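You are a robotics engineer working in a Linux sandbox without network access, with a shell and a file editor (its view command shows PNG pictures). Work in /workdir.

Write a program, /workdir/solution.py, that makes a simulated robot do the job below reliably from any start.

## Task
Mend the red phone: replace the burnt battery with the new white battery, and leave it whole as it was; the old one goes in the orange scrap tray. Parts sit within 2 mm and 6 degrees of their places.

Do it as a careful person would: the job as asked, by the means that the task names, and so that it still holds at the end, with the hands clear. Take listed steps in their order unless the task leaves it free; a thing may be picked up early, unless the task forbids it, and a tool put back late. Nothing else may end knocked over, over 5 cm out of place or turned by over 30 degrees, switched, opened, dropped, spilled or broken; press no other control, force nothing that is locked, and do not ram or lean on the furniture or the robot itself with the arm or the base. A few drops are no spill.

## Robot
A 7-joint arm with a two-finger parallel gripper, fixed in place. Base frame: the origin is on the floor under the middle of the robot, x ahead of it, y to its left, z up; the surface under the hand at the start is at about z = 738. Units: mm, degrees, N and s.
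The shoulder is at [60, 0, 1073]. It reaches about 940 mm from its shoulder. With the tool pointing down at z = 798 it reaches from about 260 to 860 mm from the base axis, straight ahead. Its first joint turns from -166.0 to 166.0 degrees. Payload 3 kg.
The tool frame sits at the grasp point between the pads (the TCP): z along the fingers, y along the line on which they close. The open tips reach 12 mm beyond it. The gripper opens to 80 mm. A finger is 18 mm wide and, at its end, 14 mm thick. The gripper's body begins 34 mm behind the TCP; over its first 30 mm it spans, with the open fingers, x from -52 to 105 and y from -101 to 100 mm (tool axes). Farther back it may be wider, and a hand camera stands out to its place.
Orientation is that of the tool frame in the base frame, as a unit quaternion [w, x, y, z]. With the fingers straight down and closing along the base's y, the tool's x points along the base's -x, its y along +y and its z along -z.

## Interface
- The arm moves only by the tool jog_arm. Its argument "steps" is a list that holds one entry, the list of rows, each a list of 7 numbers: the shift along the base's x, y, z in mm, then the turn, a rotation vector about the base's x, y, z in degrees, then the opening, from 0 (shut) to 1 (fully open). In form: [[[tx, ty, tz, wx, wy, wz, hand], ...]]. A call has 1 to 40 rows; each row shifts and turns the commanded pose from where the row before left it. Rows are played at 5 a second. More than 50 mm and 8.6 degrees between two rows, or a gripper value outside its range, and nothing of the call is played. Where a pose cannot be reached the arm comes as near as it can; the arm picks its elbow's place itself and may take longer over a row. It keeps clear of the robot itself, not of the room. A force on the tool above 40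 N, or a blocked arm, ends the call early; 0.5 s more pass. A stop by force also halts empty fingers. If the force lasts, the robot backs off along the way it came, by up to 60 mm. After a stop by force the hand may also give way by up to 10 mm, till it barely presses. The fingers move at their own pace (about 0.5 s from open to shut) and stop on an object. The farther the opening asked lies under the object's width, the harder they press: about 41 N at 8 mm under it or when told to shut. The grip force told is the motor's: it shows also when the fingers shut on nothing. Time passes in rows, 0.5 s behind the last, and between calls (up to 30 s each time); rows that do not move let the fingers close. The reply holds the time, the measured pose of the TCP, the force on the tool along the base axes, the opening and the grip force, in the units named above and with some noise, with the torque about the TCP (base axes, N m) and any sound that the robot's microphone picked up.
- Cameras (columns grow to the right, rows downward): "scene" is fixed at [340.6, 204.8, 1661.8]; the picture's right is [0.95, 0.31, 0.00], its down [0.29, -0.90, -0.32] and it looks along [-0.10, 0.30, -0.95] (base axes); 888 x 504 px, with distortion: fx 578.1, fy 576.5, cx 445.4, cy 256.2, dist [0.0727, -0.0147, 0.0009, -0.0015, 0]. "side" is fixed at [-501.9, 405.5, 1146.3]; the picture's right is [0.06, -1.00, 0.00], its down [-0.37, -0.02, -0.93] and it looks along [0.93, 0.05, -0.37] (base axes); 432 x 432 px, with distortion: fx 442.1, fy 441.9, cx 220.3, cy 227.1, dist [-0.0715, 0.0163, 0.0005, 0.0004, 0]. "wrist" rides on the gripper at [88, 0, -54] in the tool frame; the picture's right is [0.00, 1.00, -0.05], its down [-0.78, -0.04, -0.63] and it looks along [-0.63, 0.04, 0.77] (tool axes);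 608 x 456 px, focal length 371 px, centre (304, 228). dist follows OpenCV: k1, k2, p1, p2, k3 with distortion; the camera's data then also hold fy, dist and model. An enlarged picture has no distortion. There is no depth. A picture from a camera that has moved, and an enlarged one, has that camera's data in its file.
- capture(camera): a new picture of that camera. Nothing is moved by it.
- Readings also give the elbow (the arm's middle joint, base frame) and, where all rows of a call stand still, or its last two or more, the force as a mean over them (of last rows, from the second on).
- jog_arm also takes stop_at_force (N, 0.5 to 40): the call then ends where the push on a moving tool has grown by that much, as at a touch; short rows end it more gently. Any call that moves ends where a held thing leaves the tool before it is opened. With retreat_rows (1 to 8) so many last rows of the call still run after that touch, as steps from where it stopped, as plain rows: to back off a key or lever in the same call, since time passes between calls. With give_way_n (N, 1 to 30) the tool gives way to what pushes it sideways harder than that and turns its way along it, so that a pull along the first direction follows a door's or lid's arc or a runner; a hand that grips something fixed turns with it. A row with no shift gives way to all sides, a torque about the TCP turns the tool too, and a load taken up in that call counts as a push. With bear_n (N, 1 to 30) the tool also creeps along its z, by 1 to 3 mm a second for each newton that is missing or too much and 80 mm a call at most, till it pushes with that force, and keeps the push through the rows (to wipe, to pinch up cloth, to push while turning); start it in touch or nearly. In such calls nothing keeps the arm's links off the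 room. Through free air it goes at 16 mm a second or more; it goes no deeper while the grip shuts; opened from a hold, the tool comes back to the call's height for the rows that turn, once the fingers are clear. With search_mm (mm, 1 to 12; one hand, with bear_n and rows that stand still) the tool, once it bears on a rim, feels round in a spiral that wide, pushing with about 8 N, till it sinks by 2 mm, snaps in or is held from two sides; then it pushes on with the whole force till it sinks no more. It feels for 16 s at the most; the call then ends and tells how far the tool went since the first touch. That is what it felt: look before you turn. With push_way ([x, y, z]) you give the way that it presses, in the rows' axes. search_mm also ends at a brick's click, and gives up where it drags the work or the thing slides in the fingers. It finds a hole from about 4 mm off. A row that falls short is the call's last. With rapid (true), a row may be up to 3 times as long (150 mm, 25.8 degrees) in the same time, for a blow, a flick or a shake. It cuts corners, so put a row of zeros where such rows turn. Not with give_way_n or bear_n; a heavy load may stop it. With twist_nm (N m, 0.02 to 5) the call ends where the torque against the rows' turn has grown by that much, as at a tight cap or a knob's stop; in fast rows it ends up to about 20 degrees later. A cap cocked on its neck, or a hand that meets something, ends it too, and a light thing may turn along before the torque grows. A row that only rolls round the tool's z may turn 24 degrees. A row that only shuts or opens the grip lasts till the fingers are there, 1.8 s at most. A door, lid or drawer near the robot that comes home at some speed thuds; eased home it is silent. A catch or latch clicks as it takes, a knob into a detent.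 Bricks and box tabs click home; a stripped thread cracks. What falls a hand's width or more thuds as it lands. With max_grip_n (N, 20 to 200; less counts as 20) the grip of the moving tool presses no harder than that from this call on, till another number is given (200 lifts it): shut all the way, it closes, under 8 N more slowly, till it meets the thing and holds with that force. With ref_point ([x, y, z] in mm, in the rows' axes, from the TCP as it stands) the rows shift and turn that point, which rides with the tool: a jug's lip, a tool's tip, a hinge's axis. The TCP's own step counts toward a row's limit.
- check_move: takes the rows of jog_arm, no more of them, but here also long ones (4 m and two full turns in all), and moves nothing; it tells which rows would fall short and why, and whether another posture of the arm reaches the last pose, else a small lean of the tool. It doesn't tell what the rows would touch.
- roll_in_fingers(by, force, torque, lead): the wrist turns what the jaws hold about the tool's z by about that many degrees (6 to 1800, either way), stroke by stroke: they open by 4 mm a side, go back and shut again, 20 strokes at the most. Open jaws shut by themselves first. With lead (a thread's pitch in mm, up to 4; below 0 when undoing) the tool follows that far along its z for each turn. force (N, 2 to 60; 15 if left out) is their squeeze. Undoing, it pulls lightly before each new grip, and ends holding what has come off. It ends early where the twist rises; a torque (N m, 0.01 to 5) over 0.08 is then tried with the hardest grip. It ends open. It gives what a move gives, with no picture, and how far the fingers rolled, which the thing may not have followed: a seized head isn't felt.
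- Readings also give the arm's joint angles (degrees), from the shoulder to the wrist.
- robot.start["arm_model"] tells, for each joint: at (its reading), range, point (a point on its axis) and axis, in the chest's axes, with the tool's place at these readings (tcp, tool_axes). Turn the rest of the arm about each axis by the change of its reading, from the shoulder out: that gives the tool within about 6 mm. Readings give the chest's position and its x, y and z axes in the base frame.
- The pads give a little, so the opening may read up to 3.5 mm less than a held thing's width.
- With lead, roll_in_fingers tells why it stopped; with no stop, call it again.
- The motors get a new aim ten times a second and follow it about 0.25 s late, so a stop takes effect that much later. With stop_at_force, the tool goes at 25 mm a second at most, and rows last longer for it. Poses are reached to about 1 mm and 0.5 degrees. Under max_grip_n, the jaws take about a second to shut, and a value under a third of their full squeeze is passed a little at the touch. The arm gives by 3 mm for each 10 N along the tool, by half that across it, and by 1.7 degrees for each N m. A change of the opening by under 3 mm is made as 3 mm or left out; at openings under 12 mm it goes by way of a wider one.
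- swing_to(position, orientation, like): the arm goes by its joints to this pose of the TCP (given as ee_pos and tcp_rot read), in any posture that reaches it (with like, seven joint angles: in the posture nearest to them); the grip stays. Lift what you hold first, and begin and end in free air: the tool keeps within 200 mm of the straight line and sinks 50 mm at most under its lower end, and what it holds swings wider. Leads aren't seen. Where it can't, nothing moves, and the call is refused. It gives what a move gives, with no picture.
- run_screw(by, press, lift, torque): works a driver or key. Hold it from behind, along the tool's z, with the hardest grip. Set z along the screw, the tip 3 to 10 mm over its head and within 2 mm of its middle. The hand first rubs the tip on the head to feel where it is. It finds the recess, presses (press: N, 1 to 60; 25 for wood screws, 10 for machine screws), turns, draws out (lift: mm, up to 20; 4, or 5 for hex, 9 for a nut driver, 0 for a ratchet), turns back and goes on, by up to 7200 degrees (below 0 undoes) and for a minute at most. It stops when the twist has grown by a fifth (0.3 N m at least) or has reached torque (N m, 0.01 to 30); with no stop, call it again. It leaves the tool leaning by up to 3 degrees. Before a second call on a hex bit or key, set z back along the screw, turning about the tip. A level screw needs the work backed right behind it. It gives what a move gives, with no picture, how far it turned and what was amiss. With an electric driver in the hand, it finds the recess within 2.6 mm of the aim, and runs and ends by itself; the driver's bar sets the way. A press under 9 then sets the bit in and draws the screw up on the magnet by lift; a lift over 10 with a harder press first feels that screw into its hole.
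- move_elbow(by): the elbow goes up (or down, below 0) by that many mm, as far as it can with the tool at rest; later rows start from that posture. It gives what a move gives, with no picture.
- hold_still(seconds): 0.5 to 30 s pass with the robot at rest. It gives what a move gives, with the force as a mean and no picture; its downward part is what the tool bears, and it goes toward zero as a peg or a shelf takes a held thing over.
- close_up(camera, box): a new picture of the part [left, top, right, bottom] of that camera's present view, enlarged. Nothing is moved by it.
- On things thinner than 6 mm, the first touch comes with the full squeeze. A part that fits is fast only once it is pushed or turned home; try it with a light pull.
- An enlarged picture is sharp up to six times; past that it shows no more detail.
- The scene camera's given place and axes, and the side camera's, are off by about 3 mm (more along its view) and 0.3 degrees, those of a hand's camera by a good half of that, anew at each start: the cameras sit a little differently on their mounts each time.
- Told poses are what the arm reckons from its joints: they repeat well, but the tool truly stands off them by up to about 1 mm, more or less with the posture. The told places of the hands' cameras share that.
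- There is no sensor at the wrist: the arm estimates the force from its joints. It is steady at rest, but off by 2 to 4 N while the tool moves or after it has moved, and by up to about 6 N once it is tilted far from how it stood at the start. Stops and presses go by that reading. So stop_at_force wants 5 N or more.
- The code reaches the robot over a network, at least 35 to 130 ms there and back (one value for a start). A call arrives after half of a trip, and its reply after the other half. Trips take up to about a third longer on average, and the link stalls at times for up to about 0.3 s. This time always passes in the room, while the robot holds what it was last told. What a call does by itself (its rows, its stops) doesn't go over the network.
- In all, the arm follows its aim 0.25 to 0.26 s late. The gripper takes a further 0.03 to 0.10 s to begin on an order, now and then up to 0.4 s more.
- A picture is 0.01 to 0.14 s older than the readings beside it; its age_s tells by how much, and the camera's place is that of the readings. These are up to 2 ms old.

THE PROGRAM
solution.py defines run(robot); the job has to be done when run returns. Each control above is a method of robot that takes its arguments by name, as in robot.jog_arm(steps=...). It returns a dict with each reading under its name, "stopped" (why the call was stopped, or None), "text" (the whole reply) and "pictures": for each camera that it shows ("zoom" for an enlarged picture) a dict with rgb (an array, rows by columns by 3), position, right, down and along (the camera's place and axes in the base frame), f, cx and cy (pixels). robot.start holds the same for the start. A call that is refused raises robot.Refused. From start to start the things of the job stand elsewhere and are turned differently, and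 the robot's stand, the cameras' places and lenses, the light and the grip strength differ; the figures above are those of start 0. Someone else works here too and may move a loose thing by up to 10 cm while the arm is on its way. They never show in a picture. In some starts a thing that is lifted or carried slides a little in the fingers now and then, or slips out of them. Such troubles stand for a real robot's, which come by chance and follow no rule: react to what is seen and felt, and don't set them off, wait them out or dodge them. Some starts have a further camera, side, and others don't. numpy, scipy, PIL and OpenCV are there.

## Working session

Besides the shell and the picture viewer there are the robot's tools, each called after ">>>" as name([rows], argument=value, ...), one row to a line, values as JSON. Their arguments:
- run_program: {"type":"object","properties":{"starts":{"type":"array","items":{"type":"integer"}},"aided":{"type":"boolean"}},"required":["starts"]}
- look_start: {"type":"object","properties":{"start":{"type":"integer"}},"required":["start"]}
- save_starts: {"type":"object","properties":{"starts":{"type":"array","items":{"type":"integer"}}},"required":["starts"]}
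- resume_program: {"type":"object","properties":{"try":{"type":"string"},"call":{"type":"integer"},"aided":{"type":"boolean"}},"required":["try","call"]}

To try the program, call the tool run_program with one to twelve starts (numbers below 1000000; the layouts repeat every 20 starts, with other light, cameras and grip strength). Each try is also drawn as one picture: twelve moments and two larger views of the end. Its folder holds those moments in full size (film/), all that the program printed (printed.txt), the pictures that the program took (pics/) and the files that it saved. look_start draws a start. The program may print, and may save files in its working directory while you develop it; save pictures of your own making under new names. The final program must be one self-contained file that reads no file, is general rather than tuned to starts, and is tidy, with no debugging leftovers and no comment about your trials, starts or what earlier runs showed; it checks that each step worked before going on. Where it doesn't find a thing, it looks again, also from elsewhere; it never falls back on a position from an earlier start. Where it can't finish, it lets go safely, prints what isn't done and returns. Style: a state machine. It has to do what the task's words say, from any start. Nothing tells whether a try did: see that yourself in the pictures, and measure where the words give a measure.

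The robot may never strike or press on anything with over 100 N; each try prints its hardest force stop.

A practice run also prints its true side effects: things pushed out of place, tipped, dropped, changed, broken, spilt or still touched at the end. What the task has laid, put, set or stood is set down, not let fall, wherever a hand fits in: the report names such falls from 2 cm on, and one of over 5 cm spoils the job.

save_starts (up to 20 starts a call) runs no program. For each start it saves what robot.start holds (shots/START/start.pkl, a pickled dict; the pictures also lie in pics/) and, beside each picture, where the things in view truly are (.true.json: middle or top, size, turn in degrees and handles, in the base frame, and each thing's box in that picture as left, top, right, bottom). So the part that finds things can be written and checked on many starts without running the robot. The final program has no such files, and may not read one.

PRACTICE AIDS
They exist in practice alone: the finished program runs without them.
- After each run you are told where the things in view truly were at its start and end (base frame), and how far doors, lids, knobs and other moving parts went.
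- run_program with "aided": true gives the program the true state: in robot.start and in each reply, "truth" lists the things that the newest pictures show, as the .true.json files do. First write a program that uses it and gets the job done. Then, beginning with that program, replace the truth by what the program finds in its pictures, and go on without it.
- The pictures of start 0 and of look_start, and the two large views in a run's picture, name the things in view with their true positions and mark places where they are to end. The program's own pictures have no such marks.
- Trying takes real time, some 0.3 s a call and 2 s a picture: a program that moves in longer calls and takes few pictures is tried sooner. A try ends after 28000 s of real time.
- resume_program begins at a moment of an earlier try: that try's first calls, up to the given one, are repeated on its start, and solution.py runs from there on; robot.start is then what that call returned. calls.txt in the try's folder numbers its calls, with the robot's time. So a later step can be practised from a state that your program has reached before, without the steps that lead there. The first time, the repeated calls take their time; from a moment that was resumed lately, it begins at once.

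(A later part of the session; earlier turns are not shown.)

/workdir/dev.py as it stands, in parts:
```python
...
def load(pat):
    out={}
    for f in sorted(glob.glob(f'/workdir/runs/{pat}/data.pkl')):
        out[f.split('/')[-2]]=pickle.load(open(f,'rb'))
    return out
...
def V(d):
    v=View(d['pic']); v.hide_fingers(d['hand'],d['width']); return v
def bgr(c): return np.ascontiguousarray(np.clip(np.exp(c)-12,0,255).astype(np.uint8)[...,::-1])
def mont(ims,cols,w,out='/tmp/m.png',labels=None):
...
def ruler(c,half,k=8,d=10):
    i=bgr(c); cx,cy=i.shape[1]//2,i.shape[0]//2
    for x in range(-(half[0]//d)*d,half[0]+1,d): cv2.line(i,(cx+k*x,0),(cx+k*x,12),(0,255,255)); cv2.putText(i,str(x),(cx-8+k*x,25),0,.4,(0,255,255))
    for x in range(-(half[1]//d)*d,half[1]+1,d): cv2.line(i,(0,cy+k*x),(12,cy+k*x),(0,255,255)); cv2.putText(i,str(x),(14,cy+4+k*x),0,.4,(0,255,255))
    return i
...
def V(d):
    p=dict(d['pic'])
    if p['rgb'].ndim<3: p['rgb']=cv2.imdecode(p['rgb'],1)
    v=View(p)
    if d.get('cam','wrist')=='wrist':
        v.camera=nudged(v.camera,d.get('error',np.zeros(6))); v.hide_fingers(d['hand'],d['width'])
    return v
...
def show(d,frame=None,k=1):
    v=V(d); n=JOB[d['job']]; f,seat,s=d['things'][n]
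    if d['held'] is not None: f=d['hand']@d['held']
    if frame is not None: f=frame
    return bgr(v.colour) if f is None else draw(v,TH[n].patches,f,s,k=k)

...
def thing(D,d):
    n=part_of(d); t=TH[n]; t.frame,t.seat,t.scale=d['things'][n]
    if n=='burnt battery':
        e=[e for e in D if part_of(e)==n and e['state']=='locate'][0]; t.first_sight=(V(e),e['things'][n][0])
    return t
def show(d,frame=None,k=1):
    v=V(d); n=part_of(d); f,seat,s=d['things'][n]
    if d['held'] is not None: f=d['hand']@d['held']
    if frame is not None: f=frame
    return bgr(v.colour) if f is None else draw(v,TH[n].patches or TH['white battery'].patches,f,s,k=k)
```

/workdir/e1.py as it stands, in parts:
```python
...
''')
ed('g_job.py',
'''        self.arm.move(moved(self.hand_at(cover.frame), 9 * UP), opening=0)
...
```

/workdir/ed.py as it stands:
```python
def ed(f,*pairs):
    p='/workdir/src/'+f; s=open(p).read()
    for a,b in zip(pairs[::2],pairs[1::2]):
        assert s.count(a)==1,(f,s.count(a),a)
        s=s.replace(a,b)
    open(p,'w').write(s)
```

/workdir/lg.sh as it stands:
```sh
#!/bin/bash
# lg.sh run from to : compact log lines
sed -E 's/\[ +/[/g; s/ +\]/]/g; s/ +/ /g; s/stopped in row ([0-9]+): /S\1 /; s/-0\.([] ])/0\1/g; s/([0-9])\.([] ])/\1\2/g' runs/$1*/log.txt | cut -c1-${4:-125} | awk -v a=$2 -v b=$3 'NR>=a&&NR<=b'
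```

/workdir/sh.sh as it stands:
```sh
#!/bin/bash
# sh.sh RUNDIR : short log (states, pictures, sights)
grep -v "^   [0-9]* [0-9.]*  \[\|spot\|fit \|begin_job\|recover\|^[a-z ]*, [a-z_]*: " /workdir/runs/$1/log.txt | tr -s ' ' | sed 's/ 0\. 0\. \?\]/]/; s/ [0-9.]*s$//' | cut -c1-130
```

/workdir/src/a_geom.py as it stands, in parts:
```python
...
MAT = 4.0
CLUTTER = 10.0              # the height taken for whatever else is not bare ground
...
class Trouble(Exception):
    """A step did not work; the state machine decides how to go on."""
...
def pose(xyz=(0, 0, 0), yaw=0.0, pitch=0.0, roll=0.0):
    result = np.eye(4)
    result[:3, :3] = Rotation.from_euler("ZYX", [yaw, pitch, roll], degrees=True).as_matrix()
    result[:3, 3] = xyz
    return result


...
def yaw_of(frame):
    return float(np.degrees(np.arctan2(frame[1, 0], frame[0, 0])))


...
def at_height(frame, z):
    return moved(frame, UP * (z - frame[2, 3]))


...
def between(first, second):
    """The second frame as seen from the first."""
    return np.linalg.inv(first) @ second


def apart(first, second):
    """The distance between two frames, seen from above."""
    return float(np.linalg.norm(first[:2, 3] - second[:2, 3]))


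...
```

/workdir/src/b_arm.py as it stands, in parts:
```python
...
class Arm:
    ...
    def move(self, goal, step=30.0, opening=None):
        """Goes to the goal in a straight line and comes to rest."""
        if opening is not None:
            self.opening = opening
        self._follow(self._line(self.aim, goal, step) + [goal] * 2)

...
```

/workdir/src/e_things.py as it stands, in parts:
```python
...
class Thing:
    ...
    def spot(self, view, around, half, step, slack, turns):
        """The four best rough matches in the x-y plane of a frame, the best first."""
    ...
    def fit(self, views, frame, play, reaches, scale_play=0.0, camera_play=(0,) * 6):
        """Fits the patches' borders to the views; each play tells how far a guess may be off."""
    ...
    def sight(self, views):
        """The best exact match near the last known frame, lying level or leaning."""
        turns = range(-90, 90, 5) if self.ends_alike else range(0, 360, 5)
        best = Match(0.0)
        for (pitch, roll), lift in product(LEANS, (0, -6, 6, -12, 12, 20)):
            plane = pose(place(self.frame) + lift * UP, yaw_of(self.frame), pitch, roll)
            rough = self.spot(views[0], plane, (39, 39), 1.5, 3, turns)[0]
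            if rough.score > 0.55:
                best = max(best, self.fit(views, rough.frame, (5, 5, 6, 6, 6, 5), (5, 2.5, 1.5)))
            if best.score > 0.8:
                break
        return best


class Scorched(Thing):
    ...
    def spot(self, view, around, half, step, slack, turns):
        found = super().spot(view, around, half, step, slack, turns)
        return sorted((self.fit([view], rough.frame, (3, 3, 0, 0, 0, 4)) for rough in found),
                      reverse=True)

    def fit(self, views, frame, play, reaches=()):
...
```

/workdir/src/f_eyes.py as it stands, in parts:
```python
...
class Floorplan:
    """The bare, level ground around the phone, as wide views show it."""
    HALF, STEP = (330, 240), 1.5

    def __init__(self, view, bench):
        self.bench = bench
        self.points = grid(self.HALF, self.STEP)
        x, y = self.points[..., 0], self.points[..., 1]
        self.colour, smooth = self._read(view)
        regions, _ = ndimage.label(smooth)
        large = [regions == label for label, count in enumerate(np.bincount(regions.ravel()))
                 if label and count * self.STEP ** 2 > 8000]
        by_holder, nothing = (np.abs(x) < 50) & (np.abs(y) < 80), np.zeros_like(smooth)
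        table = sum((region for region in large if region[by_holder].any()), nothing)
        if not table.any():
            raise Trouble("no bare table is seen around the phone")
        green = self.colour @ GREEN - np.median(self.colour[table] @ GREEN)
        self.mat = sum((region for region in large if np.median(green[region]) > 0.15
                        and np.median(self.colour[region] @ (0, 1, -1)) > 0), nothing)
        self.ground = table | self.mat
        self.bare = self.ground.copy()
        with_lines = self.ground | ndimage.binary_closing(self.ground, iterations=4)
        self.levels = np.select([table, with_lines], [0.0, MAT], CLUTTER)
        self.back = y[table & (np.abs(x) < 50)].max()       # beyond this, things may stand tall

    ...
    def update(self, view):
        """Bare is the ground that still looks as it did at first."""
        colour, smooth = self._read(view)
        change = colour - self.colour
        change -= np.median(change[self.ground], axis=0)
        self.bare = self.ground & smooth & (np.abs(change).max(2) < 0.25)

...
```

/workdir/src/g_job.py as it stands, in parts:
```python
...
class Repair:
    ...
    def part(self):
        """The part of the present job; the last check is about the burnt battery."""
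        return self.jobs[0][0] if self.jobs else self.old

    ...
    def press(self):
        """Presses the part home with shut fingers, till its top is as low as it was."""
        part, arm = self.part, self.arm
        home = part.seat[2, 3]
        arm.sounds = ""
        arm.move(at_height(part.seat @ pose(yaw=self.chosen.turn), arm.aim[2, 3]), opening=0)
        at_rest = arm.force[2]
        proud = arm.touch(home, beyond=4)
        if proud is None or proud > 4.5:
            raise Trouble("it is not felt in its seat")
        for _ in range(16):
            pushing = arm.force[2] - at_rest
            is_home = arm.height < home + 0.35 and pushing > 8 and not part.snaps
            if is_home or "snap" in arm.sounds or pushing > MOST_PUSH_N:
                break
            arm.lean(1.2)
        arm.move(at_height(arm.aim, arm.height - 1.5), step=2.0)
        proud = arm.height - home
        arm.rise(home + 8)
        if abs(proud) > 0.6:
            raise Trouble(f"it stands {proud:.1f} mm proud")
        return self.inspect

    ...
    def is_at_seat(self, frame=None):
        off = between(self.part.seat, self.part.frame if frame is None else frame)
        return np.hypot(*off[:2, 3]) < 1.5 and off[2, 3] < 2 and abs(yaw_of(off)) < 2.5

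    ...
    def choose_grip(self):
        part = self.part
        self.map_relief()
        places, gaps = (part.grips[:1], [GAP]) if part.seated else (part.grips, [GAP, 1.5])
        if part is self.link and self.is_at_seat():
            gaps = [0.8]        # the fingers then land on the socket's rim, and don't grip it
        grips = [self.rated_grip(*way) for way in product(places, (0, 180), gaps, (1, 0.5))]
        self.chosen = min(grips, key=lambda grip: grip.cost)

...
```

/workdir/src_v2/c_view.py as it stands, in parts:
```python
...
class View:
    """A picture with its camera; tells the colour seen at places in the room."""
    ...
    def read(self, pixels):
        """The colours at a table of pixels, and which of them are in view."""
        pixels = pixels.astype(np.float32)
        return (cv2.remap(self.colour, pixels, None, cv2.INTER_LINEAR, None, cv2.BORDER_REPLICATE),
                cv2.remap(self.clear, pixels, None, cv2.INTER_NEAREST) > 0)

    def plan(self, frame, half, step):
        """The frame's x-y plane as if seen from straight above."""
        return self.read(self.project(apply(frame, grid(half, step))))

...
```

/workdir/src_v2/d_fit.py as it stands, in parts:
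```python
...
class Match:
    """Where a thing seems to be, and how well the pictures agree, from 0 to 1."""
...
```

View /tmp/m.png

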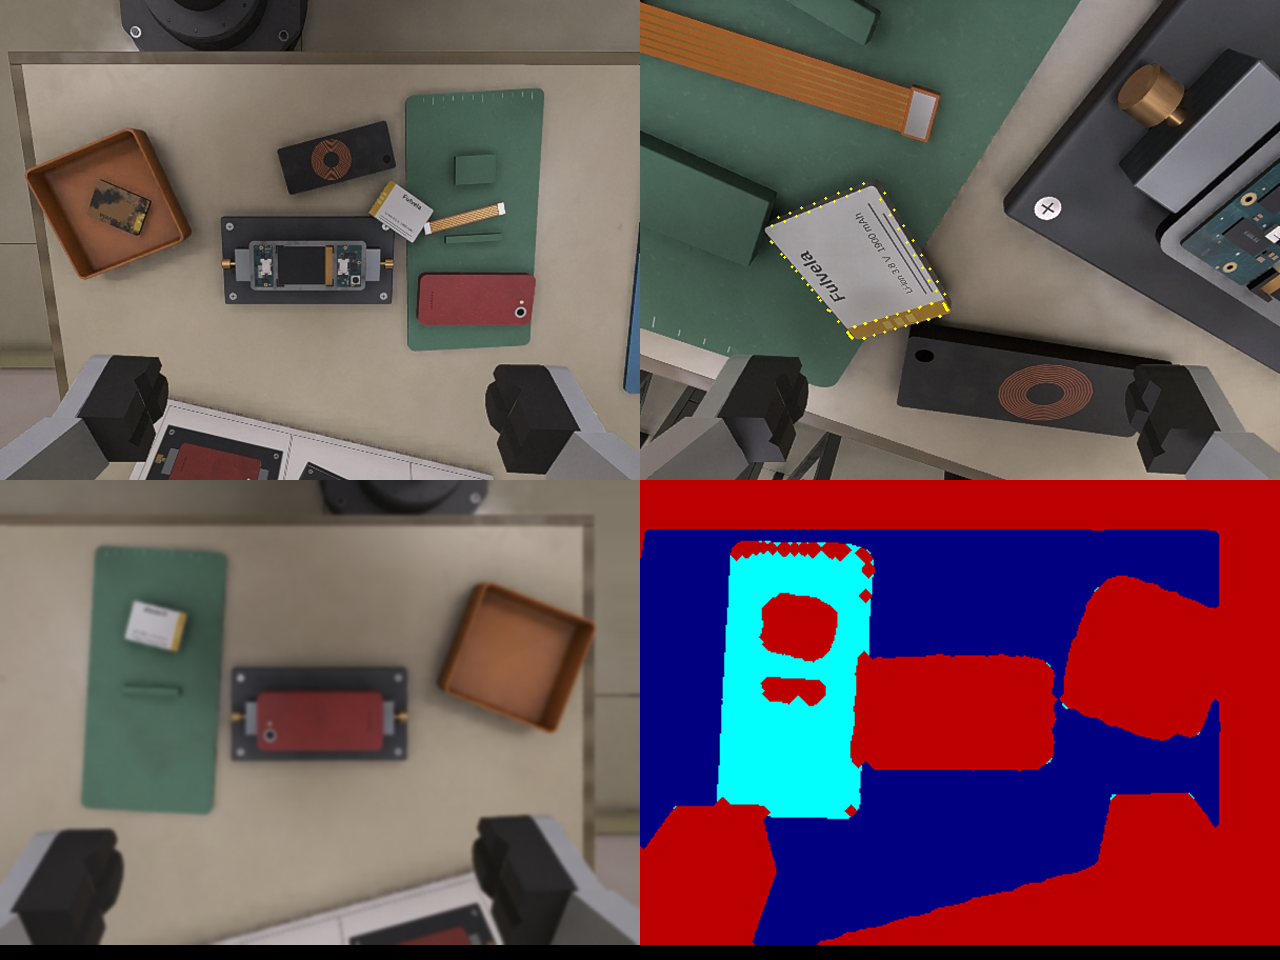

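```bash
cd /workdir && n=$(grep -n "passed its limit" runs/038_start135/log.txt | head -1 | cut -d: -f1); ./lg.sh 038_start135 $((n-42)) $((n+28)) 150; echo; ./sh.sh 038_start124 | grep -B6 -A10 "^drag"; n=$(grep -n "proud" runs/038_start124/log.txt | head -1 | cut -d: -f1); ./lg.sh 038_start124 $((n-16)) $((n+22)) 150
```

```text
 259 462.6 [6.3 12.1 -1.8][54.6 -0.2 -0.1] F [0.4 0.1 1.4] w 45.1 36.6 J38,-4,56 
lift black inner cover
 260 466.0 [6.9 11.7 14.6][54.7 -0.2 -0.1] F [0.8 0.4 -1] w 45.1 37.2 J35,-4,56 
 261 PIC 51 T[0.8 2.7 20.1][54.1 0 0] tilt 0 
 check_hold [-0.4 0.4 6.3][-179.9 -0.7 0.2] True 0.7s
insert black inner cover
 262 471.0 [-0.3 0 13.3][179.9 -0.4 0.4] F [1 0 0.1] w 45.1 37.4 J37,21,-52 
 263 PIC 52 T[12.2 0.1 18.1][-179.9 0 0] tilt 0 
 check_hold [-0.8 0 6.6][-179.9 -0.8 0.3] True 0.6s
 264 473.0 [-0.3 0 13.2][-180 -0.4 0.4] F [1.5 0.8 0.1] w 45.1 36.7 J37,21,-53 
 265 474.1 [-1.2 -0.3 13.1][-180 -0.4 0.4] F [1.3 0.6 0.4] w 45.1 36.9 J37,21,-52 
 266 476.0 [-1.1 0.2 -3][-180 -0.7 0.3] F [-1 -1 0.3] w 45.1 37.0 J39,20,-52 S7 touch; the commanded pose now li 
 267 477.2 [-1.2 0.4 -3.2][-180 -0.8 0.2] F [-0.7 -0.6 3] w 45.1 37.0 J39,20,-52 
 lay black inner cover 4.7 0.0s
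 268 478.4 [-0.7 0 3.9][-180 -0.6 0.3] F [0.5 0.9 -0.3] w 45.1 37.2 J38,21,-52 
 269 479.5 [-0.9 -0.2 0.9][-180 -0.6 0.3] F [1.6 1.3 0.6] w 45.1 37.6 J38,20,-52 
 270 480.7 [0.8 -0.2 1][-180 -0.6 0.3] F [0.6 1.3 0.2] w 45.1 37.1 J38,20,-52 
 271 481.9 [0.7 -0.3 0.9][-180 -0.6 0.3] F [0.6 1.5 0.4] w 45.1 37.0 J38,20,-52 
 272 483.5 [0.4 -0.1 -4.3][-180 -0.6 0.3] F [0.6 -0.2 1.6] w 45.1 36.6 J39,20,-52 S5 touch; the commanded pose now li 
 273 484.7 [0.4 0.3 -5.3][179.9 -0.7 0.3] F [-0.6 0.8 2.2] w 45.1 36.7 J39,20,-52 
 274 486.1 [0.4 0.3 -5.3][-180 -0.7 0.3] F [-0.7 0 1.7] w 45.1 37.1 J39,20,-52 S4 touch; the commanded pose now li 
 275 487.3 [0.4 0.4 -5.4][-180 -0.8 0.2] F [-0.8 -1.4 5.8] w 45.1 37.1 J39,20,-52 
 lay black inner cover 2.5 0.0s
 276 488.4 [0.4 0.3 -5.3][-179.9 -0.7 0.3] F [-0.7 0.6 1.4] w 45.1 37.1 J39,20,-52 
 277 489.6 [0.4 0.3 -5.3][-179.9 -0.7 0.3] F [0.6 -0.9 0] w 54.4 0.1 J39,20,-52 
 278 491.2 [-0.1 0.3 8][-179.9 -0.7 0.3] F [-0.2 0.8 -1] w 54.4 0.0 J38,21,-52 
press black inner cover
 279 492.4 [0 0 7.8][179.9 0 0.4] F [-1 -0.6 0.3] w 14.1 0.2 J38,20,-52 
 280 494.6 [0 0.7 0.6][-180 0 0.4] F [-0.9 -0.5 1.4] w 0.0 4.0 J39,20,-52 S8 touch; the commanded pose now li 
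 281 495.8 [-0.1 0.8 0.5][-180 -0.1 0.3] F [-0.6 -0.3 3.6] w 0.0 3.4 J39,20,-52 
 282 496.9 [0 0.6 0.4][-179.9 -0.1 0.3] F [-1.5 -2.8 8.2] w 0.0 4.0 J39,20,-52 
 283 498.1 [0.1 0.6 0.3][-179.9 -0.2 0.2] F [-1.2 -0.9 9.5] w 0.0 4.0 J39,20,-52 
 284 499.3 [0.1 0.6 0.3][-180 -0.2 0.1] F [0.1 -1.8 11.6] w 0.0 3.6 J39,20,-52 
 285 500.4 [0.1 0.6 0.2][-180 -0.2 0.1] F [-0.1 -2.9 13.8] w 0.0 3.5 J39,20,-52 
 286 501.6 [0 0.6 0.2][-180 -0.3 0.1] F [-0.4 -3.8 16] w 0.0 3.5 J39,20,-52 
 287 502.8 [0 0.6 0.2][-180 -0.4 0] F [-1.9 -1.8 17.4] w 0.0 3.3 J39,20,-52 
 288 504.0 [0 0.6 0.1][-180 -0.4 -0.1] F [-0.5 -2.6 19.4] w 0.0 3.9 J39,20,-52 
 289 505.1 [0 0.6 0.1][-180 -0.4 -0.1] F [-1.1 -4.7 23.6] w 0.0 3.5 J39,20,-52 
 290 506.3 [0 0.7 0.1][-180 -0.5 -0.2] F [-0.9 -2.7 24.9] w 0.0 3.7 J39,20,-52 
 291 507.5 [-0.1 0.4 -0.2][-180 -0.5 -0.2] F [-1.2 -3.6 27.2] w 0.0 3.2 J39,20,-52 
 292 508.6 [-0.1 0.5 -0.2][-180 -0.5 -0.3] F [-1.5 -4.5 29.3] w 0.0 3.8 J39,20,-52 
 293 510.8 [0.5 -1.6 0.6][-180 -0.3 0.2] F [-0.5 -1.1 1.2] w 0.0 0.1 J38,20,-52 S8 the force on the tool passed its 
TROUBLE S8 the force on the tool passed its limit at 40 N (the readings are from after the stop)
black inner cover, press: S8 the force on the tool passed its limit at 40 N (the readings are from after the stop)
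recover black inner cover
 294 512.0 [1.2 -1.1 11.8][-180 -0.2 0.2] F [-0.5 0.6 0.5] w 0.0 0.1 J37,21,-52 
begin_job black inner cover
locate black inner cover
 295 513.2 [1.3 0.3 41.6][-180 0.1 -0.3] F [-0.4 0.1 -0.2] w 79.9 0.1 J33,22,-52 
 296 PIC 53 T[12.9 -0.6 0.1][-178.9 0 0] tilt 2 
 297 514.6 [1.2 -34.7 41.2][-179.9 0.1 -0.3] F [1.1 1.8 -0.5] w 79.9 0.1 J30,23,-51 
 298 PIC 54 T[12.9 -0.6 0.1][-178.9 0 0] tilt 2 
 sight cover 0.86 [12.8 -0.5 0.3][-179 -2 -0.1] s 0.968 7.6s
 wants_dragging False [12.8 -0.5 0.3][1 0 0] open 54.1 slant 0.0 depth 9.4 cost 161 0.0s
grip black inner cover
 299 527.9 [12.8 -1 40.7][0.9 0 -0.3] F [1.1 0.3 1.2] w 55.9 0.0 J31,-10,106 
 300 530.6 [12.3 -0.3 4.1][0.9 0 -0.3] F [0.8 -0.1 1.4] w 55.9 0.1 J36,-9,105 
 301 531.8 [12.2 -0.4 3.9][0.9 0 -0.3] F [0.8 -0.1 1.2] w 55.9 0.0 J36,-9,105 
 302 533.0 [13.8 -0.7 3.9][0.9 0 -0.3] F [-0.2 0.3 1.3] w 55.9 0.0 J36,-9,105 
 303 534.1 [12.4 -0.5 4][0.9 0 -0.3] F [0.6 -0.2 0.1] w 55.9 0.0 J36,-9,105 
 304 537.7 [12.3 -0.6 -5.6][0.9 0 -0.3] F [0 0.2 0.9] w 55.9 0.1 J37,-9,105 
 305 538.9 [12.3 -0.6 -5.5][0.9 0 -0.3] F [-0.2 0.1 1.2] w 45.1 37.2 J37,-9,105 
lift black inner cover
 306 542.3 [12.5 -0.1 10.4][0.9 0 -0.3] F [0.1 -1.3 -1.6] w 45.1 36.8 J35,-10,105 
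 307 PIC 55 T[13.6 0.1 16.1][-179.9 0 0] tilt 2 
 check_hold [-0.4 0.2 5.9][179 -2.4 -0.2] True 0.7s
 308 544.3 [12.5 -0.4 15.4][0.9 0 -0.3] F [-0.6 -0.3 -1.1] w 45.1 36.7 J34,-10,105 
insert black inner cover
 309 549.9 [-0.1 0.1 13.2][-179.3 -2.4 -0.1] F [0.6 -0.2 -0.9] w 45.1 37.4 J38,26,-52 
 310 PIC 56 T[-0.5 -0.2 18.1][0.1 0 0] tilt 1 
 check_hold [0.5 0.2 5.7][179.4 -1.8 0.2] True 0.9s

 159 PIC 29 T[ 2.1 -0.5 -4.7][0.1] tilt 0 
locate orange ribbon link
 161 PIC 30 T[-154. -98.6 -26.7][90.1] tilt 0 
 163 PIC 31 T[-154. -98.6 -26.7][90.1] tilt 0 
 sight link 0.91 [-153.7 -98.5 -26.7][90.3 0.3 0.3] s 0.986
 wants_dragging True [-153.5 -137. -26.7][-89.7] open 21.2 slant 0.0 depth -2.8 cost 990
drag orange ribbon link
 way_out [ 4.5 -19.5 0. ]
locate orange ribbon link
 170 PIC 32 T[-150.9 -113.6 -26.7][90.1] tilt 0 
 172 PIC 33 T[-150.9 -113.6 -26.7][90.1] tilt 0 
 sight link 0.91 [-150.7 -114. -27. ][90.2 0.5 0.5] s 0.986
 wants_dragging False [-150.6 -152.5 -27. ][-89.8] open 21.2 slant 0.0 depth 2.9 cost 99
grip orange ribbon link
lift orange ribbon link
 179 PIC 34 T[-150.9 -113.6 -10.7][90.1] tilt 0 
 check_hold [-38.9 0.2 3.1][179.8 -0.3 0.4] True
 221 389.7 [-0.4 0 -6.4][179.8 0 0.5] F [-1.5 -1.1 0.4] w 46.5 25.5 J38,20,-55 
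 222 390.8 [-0.4 0 -6.4][179.9 0 0.5] F [-1.2 -0.7 0] w 54.5 0.1 J38,20,-55 
 223 392.4 [-0.7 0.2 6.2][179.9 0 0.5] F [0.3 -0.8 -0.4] w 54.5 0.0 J37,21,-55 
press black inner cover
 224 393.6 [0.1 0 6.3][179.9 0 0.5] F [0.6 -1.4 -1] w 21.3 0.0 J36,21,-55 
 225 396.2 [0.3 0.1 -0.1][179.8 0 0.5] F [0.6 -0.7 0.1] w 0.0 33.6 J37,21,-55 S10 touch; the commanded pose now l 
 226 397.4 [0.3 0.5 -0.2][179.9 -0.1 0.4] F [0.7 -1.6 3.5] w 0.0 34.2 J37,20,-55 
 227 398.5 [0.3 0.5 -0.3][179.9 -0.1 0.1] F [-0.1 -2.8 6.3] w 0.0 34.2 J37,20,-55 
 228 399.7 [0.3 0.5 -0.3][179.9 -0.2 0.1] F [0.1 -1.3 7.6] w 0.0 33.5 J37,20,-55 
 229 400.9 [0.3 0.6 -0.4][179.9 -0.1 0] F [1.5 -2.1 9.5] w 0.0 34.6 J37,20,-54 
 230 402.1 [0.3 0.5 -0.5][179.9 -0.2 0.1] F [-0.8 -3 11.9] w 0.0 34.0 J37,20,-55 
 231 403.2 [0.2 0.6 -0.5][179.9 -0.3 0] F [-1.1 -4.1 14.3] w 0.0 33.7 J37,20,-55 
 232 404.4 [0.3 0.5 -0.6][179.9 -0.1 -0.1] F [-0.7 -2.2 15.6] w 0.0 34.3 J37,20,-54 
 233 405.6 [0.5 0.4 -1.1][179.9 -0.1 -0.2] F [0.7 -4 19.5] w 0.0 34.0 J37,20,-54 snap 
 234 407.4 [0.7 -0.4 -0.8][179.9 -0.1 0] F [2.3 1.9 3.4] w 0.0 33.7 J37,20,-54 
 235 408.6 [1.2 -1.7 6][179.9 -0.1 0.3] F [0.8 -0.4 -0.7] w 0.0 34.3 J36,21,-55 pop 
TROUBLE it stands 0.7 mm proud
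black inner cover, press: it stands 0.7 mm proud
recover black inner cover
 236 409.7 [1.5 -1.8 15.8][179.9 -0.1 0.3] F [-0.4 0.1 -1.7] w 0.0 33.9 J35,22,-55 
begin_job black inner cover
locate black inner cover
 237 410.9 [0.4 -0.5 39.3][179.8 -0.2 0.2] F [0.2 -1.4 -1.7] w 80.0 0.0 J32,23,-56 
 238 PIC 41 T[-0.7 -0.4 -0.7][0.1 0 0] tilt 0 
 239 412.4 [0.5 -35.6 39.6][179.8 -0.2 0.2] F [-0.1 0.1 -0.4] w 80.0 0.2 J28,24,-54 
 240 PIC 42 T[-0.7 -0.4 -0.7][0.1 0 0] tilt 0 
 sight cover 0.91 [0.4 -0.3 0][0 0.1 -0.1] s 0.986 0.2s
 wants_dragging False [0.4 -0.3 0][180 0 0] open 55.0 slant 0.0 depth 9.3 cost 30 0.0s
grip black inner cover
 241 414.1 [0.3 -1.2 39.1][179.8 -0.2 0.4] F [-1.1 -1 -0.4] w 55.0 0.1 J32,23,-56 
 242 416.9 [-0.1 -0.4 3.8][179.8 -0.2 0.4] F [0.7 -0.9 -0.2] w 55.0 0.1 J37,21,-55 
 243 418.0 [-0.1 -0.5 3.9][179.8 -0.2 0.4] F [0.8 -1 0] w 55.0 0.1 J37,21,-55 
 244 421.6 [0.2 -0.5 -6.4][179.8 -0.2 0.4] F [0.7 0.1 0.5] w 55.0 0.0 J38,21,-54 
 245 422.8 [0.3 -0.3 -6.3][179.8 -0.2 0.4] F [0.9 0.2 0.5] w 46.4 31.8 J38,21,-54 
lift black inner cover
 246 426.2 [0.5 -0.8 9.1][179.8 -0.2 0.4] F [2.9 -1.2 -0.8] w 46.4 32.4 J36,22,-55 
 247 PIC 43 T[-0.7 -0.4 15.3][0.1 0 0] tilt 0 
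 check_hold [0.5 0.1 5.9][-179.8 -0.2 0.3] True 0.8s
 248 428.2 [0.4 -0.8 13.6][179.8 -0.2 0.4] F [2.6 -1.1 -0.5] w 46.4 32.2 J36,22,-55 
```

```bash
cd /workdir && n=$(grep -n "proud" runs/038_start130/log.txt | head -1 | cut -d: -f1); ./lg.sh 038_start130 $((n-26)) $((n+62)) 120; echo;  n=$(grep -n "proud" runs/038_start134/log.txt | head -1 | cut -d: -f1); ./lg.sh 038_start134 $((n-12)) $((n+12)) 120
```

```text
 check_hold [-40 0.1 4][-0.1 0 0.6] True 0.9s
 169 311.0 [43.5 -0.5 11.4][0 0.1 -0.4] F [-0.8 1.4 -0.1] w 12.7 30.1 J22,-10,102 
 170 312.2 [42.4 0.5 11.5][0 0.1 -0.4] F [-0.4 1.7 -0.7] w 12.7 29.8 J22,-10,102 
 171 313.3 [43.4 0.4 11.7][0 0.1 -0.4] F [-1.2 2 -0.8] w 12.7 30.1 J22,-10,102 
 172 316.1 [43.1 -0.1 -5.3][0 0.1 -0.4] F [-1.8 -1.4 8.1] w 12.7 30.3 J24,-9,101 S11 touch; the commanded pose now l 
 173 317.3 [43.2 0.3 -5.4][0 0.1 -0.3] F [-2 2.1 4.4] w 12.7 30.0 J24,-9,101 
 lay orange ribbon link 1.8 0.0s
 174 318.4 [43.2 -0.4 -5.3][-0.2 0.1 -0.4] F [0.8 3 -0.4] w 12.7 29.6 J24,-9,101 
 175 319.4 [43.1 -0.5 -5.4][0.1 0.1 -0.4] F [-0.8 1.9 -1.2] w 21.8 0.1 J24,-9,101 
 176 320.7 [42.9 -0.3 5.9][0.1 0.1 -0.4] F [-1.2 1.3 -1.9] w 21.8 0.0 J22,-10,101 
press orange ribbon link
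 177 322.1 [3.1 -0.2 5.9][0.1 0.1 -0.1] F [-2.4 0.4 -0.7] w 0.0 22.5 J24,-10,106 
 178 324.8 [3 0 -2.1][0.1 0.1 -0.1] F [-1.4 1.2 0.4] w 0.0 22.3 J25,-9,106 S11 touch; the commanded pose now l 
 179 325.9 [2.8 0.2 -2.2][0.1 0.1 0.1] F [-2 0.3 4.1] w 0.0 22.6 J25,-9,106 
 180 327.1 [2.8 0.2 -2.3][0.1 0.1 0.1] F [-2.4 -0.8 6.9] w 0.0 22.5 J25,-9,106 
 181 328.2 [2.8 0.2 -2.3][0.1 0.1 0.2] F [-1 0.1 8.6] w 0.0 22.6 J25,-9,106 
 182 329.4 [2.8 0.2 -2.4][0.1 0.1 0.2] F [-1.5 -0.7 11.1] w 0.0 22.7 J25,-9,106 
 183 330.5 [2.8 0.2 -2.4][0.1 0.1 0.2] F [-1.8 -1.7 13.6] w 0.0 22.7 J25,-9,106 
 184 331.7 [2.8 0.2 -2.4][0.1 0.1 0.2] F [-2.2 -2.4 16.1] w 0.0 22.0 J25,-9,106 
 185 332.8 [2.8 0.2 -2.5][0.1 0.2 0.3] F [-3.1 -4 21.1] w 0.0 23.0 J25,-9,106 
 186 334.0 [2.8 0.2 -2.5][0.1 0.2 0.4] F [-1.6 -2.9 22.7] w 0.0 23.0 J25,-9,106 
 187 335.1 [2.8 0.2 -2.5][0 0.2 0.4] F [-1.9 -3.7 25.3] w 0.0 22.7 J25,-9,106 
 188 336.3 [2.8 0.3 -2.5][0.1 0.2 0.7] F [-0.2 -2.6 26.7] w 0.0 22.4 J25,-9,106 
 189 337.4 [2.8 0.3 -2.5][0.1 0.3 0.6] F [-1.9 -1.4 28.9] w 0.0 22.6 J25,-9,106 
 190 339.6 [3.1 -1.3 -2][0.1 0.2 0.3] F [0.8 3.3 3.5] w 0.0 22.2 J25,-9,106 
 191 340.7 [3.8 -2.4 4.4][0.1 0.1 -0.1] F [-1.2 1.3 -0.7] w 0.0 23.1 J24,-9,106 
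TROUBLE it stands 1.2 mm proud
orange ribbon link, press: it stands 1.2 mm proud
recover orange ribbon link
 192 341.9 [3.9 -2.3 14.1][0.1 0.1 0.1] F [-0.7 0.1 -0.8] w 0.0 22.7 J22,-10,107 
begin_job orange ribbon link
locate orange ribbon link
 193 347.5 [3.3 -0.6 38.9][179.8 0.1 -0.2] F [-0.4 0.4 -1.7] w 79.9 0.0 J21,25,-51 
 194 PIC 33 T[3 0 -2.6][-1.5 0 0] tilt 0 
 195 348.9 [2.9 -35.2 38.7][179.8 0.1 -0.2] F [-1.1 0.5 -0.7] w 79.9 0.0 J17,26,-49 
 196 PIC 34 T[3 0 -2.6][-1.5 0 0] tilt 0 
 sight link 0.88 [2.8 -0.1 -2.3][-2.7 0.4 1.5] s 1.044 0.1s
 wants_dragging False [-37.8 1.8 -2.3][177.3 0 0] open 22.0 slant 0.0 depth 7.6 cost 21 0.0s
grip orange ribbon link
 197 350.5 [-37.9 1.2 38.6][177.4 -0.1 -0.1] F [-0.8 0.9 -1.4] w 26.0 0.0 J23,25,-44 
 198 353.2 [-38.5 2 1.4][177.4 -0.1 0.1] F [-0.4 2.2 0.3] w 22.3 0.2 J28,20,-42 
 199 354.4 [-38.3 2.1 1.6][177.4 -0.1 0.1] F [-0.5 2 0.2] w 22.3 0.1 J28,20,-42 
 200 355.5 [-37.5 2 1.2][177.4 -0.1 0.1] F [-0.4 1.8 0.3] w 22.3 0.1 J28,20,-42 
 201 359.3 [-37.2 1.9 -6.4][177.4 -0.1 0.1] F [-1 1.8 -0.2] w 22.3 0.0 J29,19,-42 S15 touch; the commanded pose now l 
 202 360.5 [-37.5 -0.3 -6.3][177.8 -0.2 0.2] F [-4.7 -2.4 0.8] w 17.4 33.8 J29,20,-42 
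TROUBLE the fingers shut to 17.4 mm
orange ribbon link, grip: the fingers shut to 17.4 mm
recover orange ribbon link
 203 362.0 [-37.5 -0.3 -6.3][177.8 0 0.3] F [-0.3 1.6 -0.6] w 25.3 0.0 J29,20,-42 
 204 363.4 [-37.1 1.5 12.1][177.4 0 0.3] F [-1 0.4 -1] w 25.3 0.2 J27,21,-43 
begin_job orange ribbon link
locate orange ribbon link
 205 364.6 [-37.1 1.5 12][177.4 0 0.3] F [-1.1 0.6 -0.9] w 25.3 0.1 J27,21,-43 
 206 369.5 [3.2 -0.3 38][24.8 0.1 0.2] F [0 0.8 0.1] w 79.9 0.0 J19,-5,87 
 207 PIC 35 T[3 0 -2.6][-1.5 0 0] tilt 0 
 208 370.9 [17.8 -32.4 37.6][24.8 0.1 0.2] F [-0.7 1.4 0.5] w 79.9 0.0 J15,-6,87 
 209 PIC 36 T[3 0 -2.6][-1.5 0 0] tilt 0 
 sight link 0.91 [3.5 0 -2.3][-3 -0.4 2] s 1.044 0.1s
 wants_dragging False [44.2 -2.1 -2.3][-3 0 0] open 22.0 slant 0.0 depth 7.6 cost 169 0.0s
grip orange ribbon link
 210 372.9 [43.9 -2.1 37.7][-2.7 0.1 -0.1] F [0.6 0.7 -0.5] w 21.8 0.0 J17,-11,107 
 211 375.6 [44 -2 1.7][-2.7 0.1 -0.1] F [-1.1 0.7 -0.2] w 21.8 0.0 J23,-8,105 
 212 376.8 [43.8 -2 1.8][-2.7 0.1 -0.1] F [-1.1 0.7 -0.3] w 21.8 0.2 J23,-8,105 
 213 380.5 [44.2 -1.5 -6.5][-2.7 0.1 -0.1] F [-1.3 -0.1 0.8] w 22.0 0.3 J24,-8,105 S15 touch; the commanded pose now l 
 214 381.6 [44.3 0.7 -6.3][-2.6 0.2 0.3] F [5.4 5.2 -0.3] w 17.5 34.1 J24,-8,104 
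TROUBLE the fingers shut to 17.5 mm
orange ribbon link, grip: the fingers shut to 17.5 mm
recover orange ribbon link
 215 383.2 [44.4 0.8 -6.3][-2.3 0.2 0.3] F [-1.6 -0.1 -0.3] w 25.5 0.1 J24,-8,104 
 216 384.6 [43.6 -2.3 12.2][-2.8 0.2 0.3] F [-0.6 1 0.1] w 25.5 0.1 J21,-9,106 
begin_job orange ribbon link
locate orange ribbon link
 217 385.8 [43.6 -2.3 12.2][-2.8 0.2 0.3] F [-0.6 1.1 0] w 25.5 0.0 J21,-9,106 
 218 391.3 [3 -0.2 38.2][177 0.2 0.1] F [-0.9 -0.5 -0.2] w 79.9 0.1 J21,26,-47 
 219 PIC 37 T[3 0 -2.6][-0.5 0 0] tilt 0 
 220 392.7 [1.9 -34.7 37.4][176.9 0.2 0.1] F [-0.8 0.9 0.9] w 79.9 0.2 J18,28,-46 
 221 PIC 38 T[3 0 -2.6][-0.5 0 0] tilt 0 
 sight link 0.89 [2.6 0.6 -2.5][-1.6 0.6 2.2] s 1.044 0.1s
press orange ribbon link
 222 394.2 [3 -0.3 37.9][180 0.2 -0.1] F [-0.8 -1 -0.5] w 25.8 0.1 J21,27,-49 
 223 398.4 [2.8 0.1 -1.9][-179.9 -0.1 -0.1] F [-0.8 -0.4 1] w 0.0 0.1 J27,22,-46 S18 touch; the commanded pose now l 
 224 399.5 [2.6 0.2 -2.1][-179.9 -0.1 -0.1] F [-1.2 -1.2 4.9] w 0.0 0.0 J27,22,-46 
 225 400.7 [2.5 0.3 -2.2][-179.9 -0.1 -0.2] F [-1.9 -2.1 7.7] w 0.0 0.1 J27,22,-46 
 226 401.8 [2.4 0.2 -2.4][180 -0.2 -0.3] F [-0.7 -1.7 9.4] w 0.0 0.1 J27,22,-45 
 227 403.0 [2.8 -0.1 -2.8][-179.9 -0.2 -0.3] F [-1.9 -1.6 10.7] w 0.0 0.0 J27,22,-46 snap 
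 228 404.4 [2.9 -0.3 -3.2][180 -0.1 -0.1] F [-1.3 -2.2 5.3] w 0.0 0.1 J28,22,-46 
 229 405.5 [2.9 -1.2 4.4][180 -0.1 -0.1] F [-0.2 -0.4 -0.1] w 0.0 0.1 J26,23,-46 
inspect orange ribbon link
 230 406.7 [4 -0.5 11.8][180 -0.1 -0.1] F [-0.1 -0.1 0.5] w 0.0 0.0 J25,24,-47 

 187 329.8 [3.4 1 -2.3][-179.9 0 -0.1] F [0.8 -1 6.7] w 0.0 22.3 J36,28,-47 
 188 330.9 [3.3 1 -2.3][-179.9 0 -0.1] F [0.2 -2.2 9.1] w 0.0 22.0 J37,28,-47 
 189 332.1 [3.3 1.1 -2.4][-179.9 -0.1 -0.2] F [0.2 -0.2 10.8] w 0.0 22.1 J36,28,-47 
 190 333.2 [3.3 1.1 -2.4][-179.9 -0.1 -0.2] F [-0.1 -1.1 13] w 0.0 22.6 J36,28,-47 
 191 334.4 [3.3 1.1 -2.4][-179.9 -0.1 -0.2] F [-0.6 -1.9 15.3] w 0.0 22.0 J36,28,-47 
 192 335.6 [3.3 1.1 -2.4][-179.9 -0.1 -0.3] F [-1.2 -3.8 20] w 0.0 22.2 J37,28,-47 
 193 336.7 [3.3 1.1 -2.5][-179.9 -0.1 -0.5] F [0.4 -4.3 22.1] w 0.0 22.3 J36,28,-47 
 194 337.9 [3.4 1 -2.5][-179.9 -0.1 -0.5] F [0.5 -2.3 23.7] w 0.0 22.4 J36,28,-47 
 195 339.1 [3.4 1 -2.5][-179.9 -0.2 -0.4] F [-2 -3.6 26.2] w 0.0 22.3 J36,28,-47 
 196 340.2 [3.4 1 -2.5][-179.9 -0.1 -0.5] F [-0.2 -4.2 28.4] w 0.0 22.1 J36,28,-47 
 197 342.4 [4 -0.2 -2.1][-179.9 -0.1 -0.2] F [2 3 3.7] w 0.0 22.2 J36,28,-47 
 198 343.5 [4.6 -1.6 4.9][-179.9 -0.1 0] F [0.9 0.4 -2.3] w 0.0 22.1 J35,29,-48 
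TROUBLE it stands 0.9 mm proud
orange ribbon link, press: it stands 0.9 mm proud
recover orange ribbon link
 199 344.7 [4.4 -1.7 14.8][-179.9 -0.1 0] F [1.1 1.3 -0.7] w 0.0 22.8 J34,30,-48 
begin_job orange ribbon link
locate orange ribbon link
 200 345.9 [2.8 -0.1 39.4][-179.9 -0.1 0.1] F [1.6 0.5 -0.6] w 80.0 0.1 J31,32,-50 
 201 PIC 34 T[3.1 -0.9 -1.6][4.4 0 0] tilt 0 
 202 347.3 [3.2 -35.1 39.9][-179.9 -0.1 0.1] F [3.3 2.6 -0.9] w 80.0 0.1 J27,33,-48 
 203 PIC 35 T[3.1 -0.9 -1.6][4.4 0 0] tilt 0 
 sight link 0.84 [2.8 -0.6 -1.6][5.6 0.2 2.1] s 1.009 0.1s
 wants_dragging False [-36.4 -4.4 -1.6][-174.4 0 0] open 21.5 slant 0.0 depth 7.8 cost 31 0.0s
grip orange ribbon link
```

```bash
cd /workdir && ./sh.sh 038_start135 | awk '/locate black/{c++} c>=2' | head -42; cat > /tmp/a.py <<'E'
from dev import *
A=load('038_start13[345]'); ims=[]
for r,D in A.items():
    for d in [d for d in D if d['part']=='black inner cover' and d['state'] in('locate','inspect')][:1]:
        t=thing(D,d); f=t.seat@np.diag([t.scale]*3+[1])
        c,_=V(d).plan(f@pose((-45,10,0)),(20,20),1/8); ims.append(np.clip(ruler(c,(20,20),8,5).astype(int)*2,0,255).astype(np.uint8))
D=A['038_start135']
for k in (49,50): ims.append(show(D[k]))
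mont(ims,3,400)
E
python3 -c "exec(open('/tmp/a.py').read())"
```

```text
locate black inner cover
 216 PIC 39 T[-102.6 -136.5 -26.9][15.1] tilt 0 
 218 PIC 40 T[-102.6 -136.5 -26.9][15.1] tilt 0 
 sight cover 0.00 None s 1.000
TROUBLE it is not where it was
search black inner cover
 222 385.7 SWING [-12.9 -50.1 282.1][91.9 21.6 -4.4] F [ 1.6 -1.3 -0.8] w 79.9 0.0 J19,7,23 
 224 PIC 41 T[-102.6 -136.5 -26.9][15.1] tilt 0 
locate black inner cover
 226 PIC 42 T[-102.6 -136.5 -26.9][15.1] tilt 0 
 228 PIC 43 T[-102.6 -136.5 -26.9][15.1] tilt 0 
 sight cover 0.97 [-102.7 -135.9 -25.4][14.9 0.3 0.5] s 0.968
 wants_dragging False [-102.7 -135.9 -25.4][-165.1] open 54.1 slant 0.0 depth 7.9 cost 26
grip black inner cover
lift black inner cover
 237 PIC 44 T[-101.9 -135.8 -10.9][15.1] tilt 0 
 check_hold [-0.5 0.1 6. ][-179.8 -0. 0.2] True
insert black inner cover
TROUBLE stopped in row 8: the held thing left the tool
KEPT 240
search black inner cover
 244 PIC 45 T[1.6 2. 4.1][54.1] tilt 0 
 246 PIC 46 T[1.6 2. 4.1][54.1] tilt 0 
 248 PIC 47 T[1.6 2. 4.1][54.1] tilt 0 
 250 PIC 48 T[1.6 2. 4.1][54.1] tilt 0 
locate black inner cover
 252 PIC 49 T[1.6 2. 4.1][54.1] tilt 0 
 254 PIC 50 T[1.6 2. 4.1][54.1] tilt 0 
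 sight cover 0.71 [ 6.8 12.2 3.8][-125.5 -0.4 -0.1] s 0.968
 wants_dragging False [ 6.8 12.2 3.8][54.5] open 54.1 slant 0.0 depth 6.7 cost 98
grip black inner cover
lift black inner cover
 261 PIC 51 T[ 0.8 2.7 20.1][54.1] tilt 0 
 check_hold [-0.4 0.4 6.3][-179.9 -0.7 0.2] True
insert black inner cover
 263 PIC 52 T[12.2 0.1 18.1][-179.9] tilt 0 
 check_hold [-0.8 0. 6.6][-179.9 -0.8 0.3] True
 lay black inner cover 4.7
 lay black inner cover 2.5
press black inner cover
TROUBLE stopped in row 8: the force on the tool passed its limit at 40 N (the readings are from after the stop)
locate black inner cover
```

View /tmp/m.png

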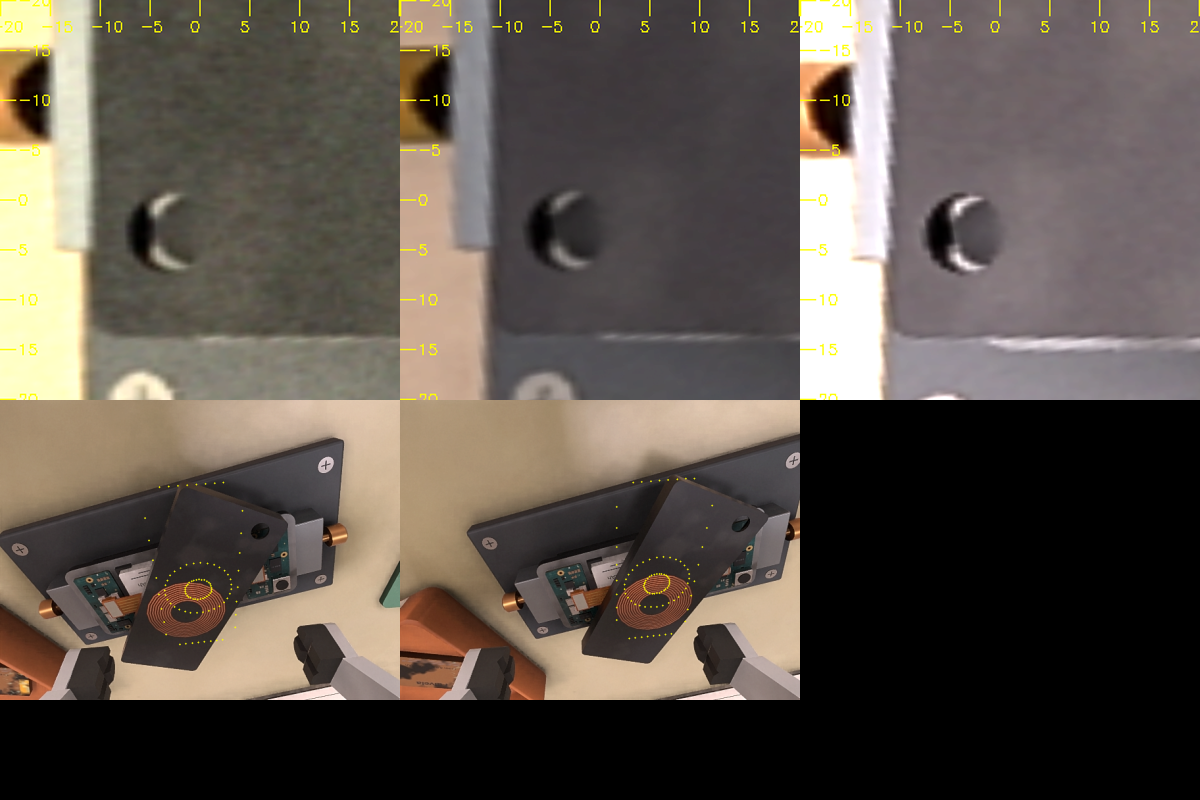

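```bash
cd /workdir && python3 - <<'E'
exec(open('ed.py').read())
ed('e_things.py','''        turns = range(-90, 90, 5) if self.ends_alike else range(0, 360, 5)
        best = Match(0.0)
''','''        ways_round = [range(-90, 90, 5), range(90, 270, 5)][:1 if self.ends_alike else 2]
        best = Match(0.0)
''','''            rough = self.spot(views[0], plane, (39, 39), 1.5, 3, turns)[0]
            if rough.score > 0.55:
                best = max(best, self.fit(views, rough.frame, (5, 5, 6, 6, 6, 5), (5, 2.5, 1.5)))
''','''            for turns in ways_round:
                rough = self.spot(views[0], plane, (39, 39), 1.5, 3, turns)[0]
                if rough.score > 0.55:
                    exact = self.fit(views, rough.frame, (5, 5, 6, 6, 6, 5), (5, 2.5, 1.5))
                    best = max(best, exact)
''')
ed('g_job.py','''            raise Trouble("it is not felt in its seat")
''','''            raise Trouble("it is not felt in its seat")
        touching = arm.aim
''','''        arm.move(at_height(arm.aim, arm.height - 1.5), step=2.0)
''','''        arm.move(at_height(touching, arm.height - 1.5), step=2.0)
''','''        if part is self.link and self.is_at_seat():
''','''        if part is self.link and apart(part.frame, part.seat) < 8:
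''')
ed('f_eyes.py','''        with_lines = self.ground | ndimage.binary_closing(self.ground, iterations=4)
        self.levels = np.select([table, with_lines], [0.0, MAT], CLUTTER)
''','''        distance, nearest = ndimage.distance_transform_edt(~self.ground, self.STEP, True, True)
        self.levels = np.where(distance > self.BLUR, CLUTTER, MAT * self.mat[tuple(nearest)])
''','''    HALF, STEP = (330, 240), 1.5
''','''    HALF, STEP = (330, 240), 1.5
    BLUR = 5.0      # the ground reaches so much nearer to an edge than it looks smooth
''')
E
cat > /tmp/a.py <<'E'
from dev import *
D=load('038_start135')['038_start135']
t=thing(D,D[49]); m=t.sight([V(D[49]),V(D[50])]); print(m.score,yaw_of(between(t.seat,m.frame)))
def mk(d): v=View.__new__(View); vars(v).update(d); return v
ims=[]
for f in sorted(glob.glob('runs/03[68]_start*/state*.pkl'))[::6][:6]:
    S=pickle.load(open(f,'rb')); fp=Floorplan(mk(S['first']),S['bench'])
    i=cv2.resize(bgr(mk(S['first']).plan(fp.bench,fp.HALF,fp.STEP)[0]),None,fx=2,fy=2,interpolation=2); l=cv2.resize(fp.levels,None,fx=2,fy=2,interpolation=0)
    e=ndimage.maximum_filter(l,2)!=ndimage.minimum_filter(l,2); i[e]=(0,255,255); ims.append(i[30:480,60:820])
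mont(ims,2,720)
E
python3 -c "exec(open('/tmp/a.py').read())"
```

```text
0.7095262334656807 -125.486405143729
```

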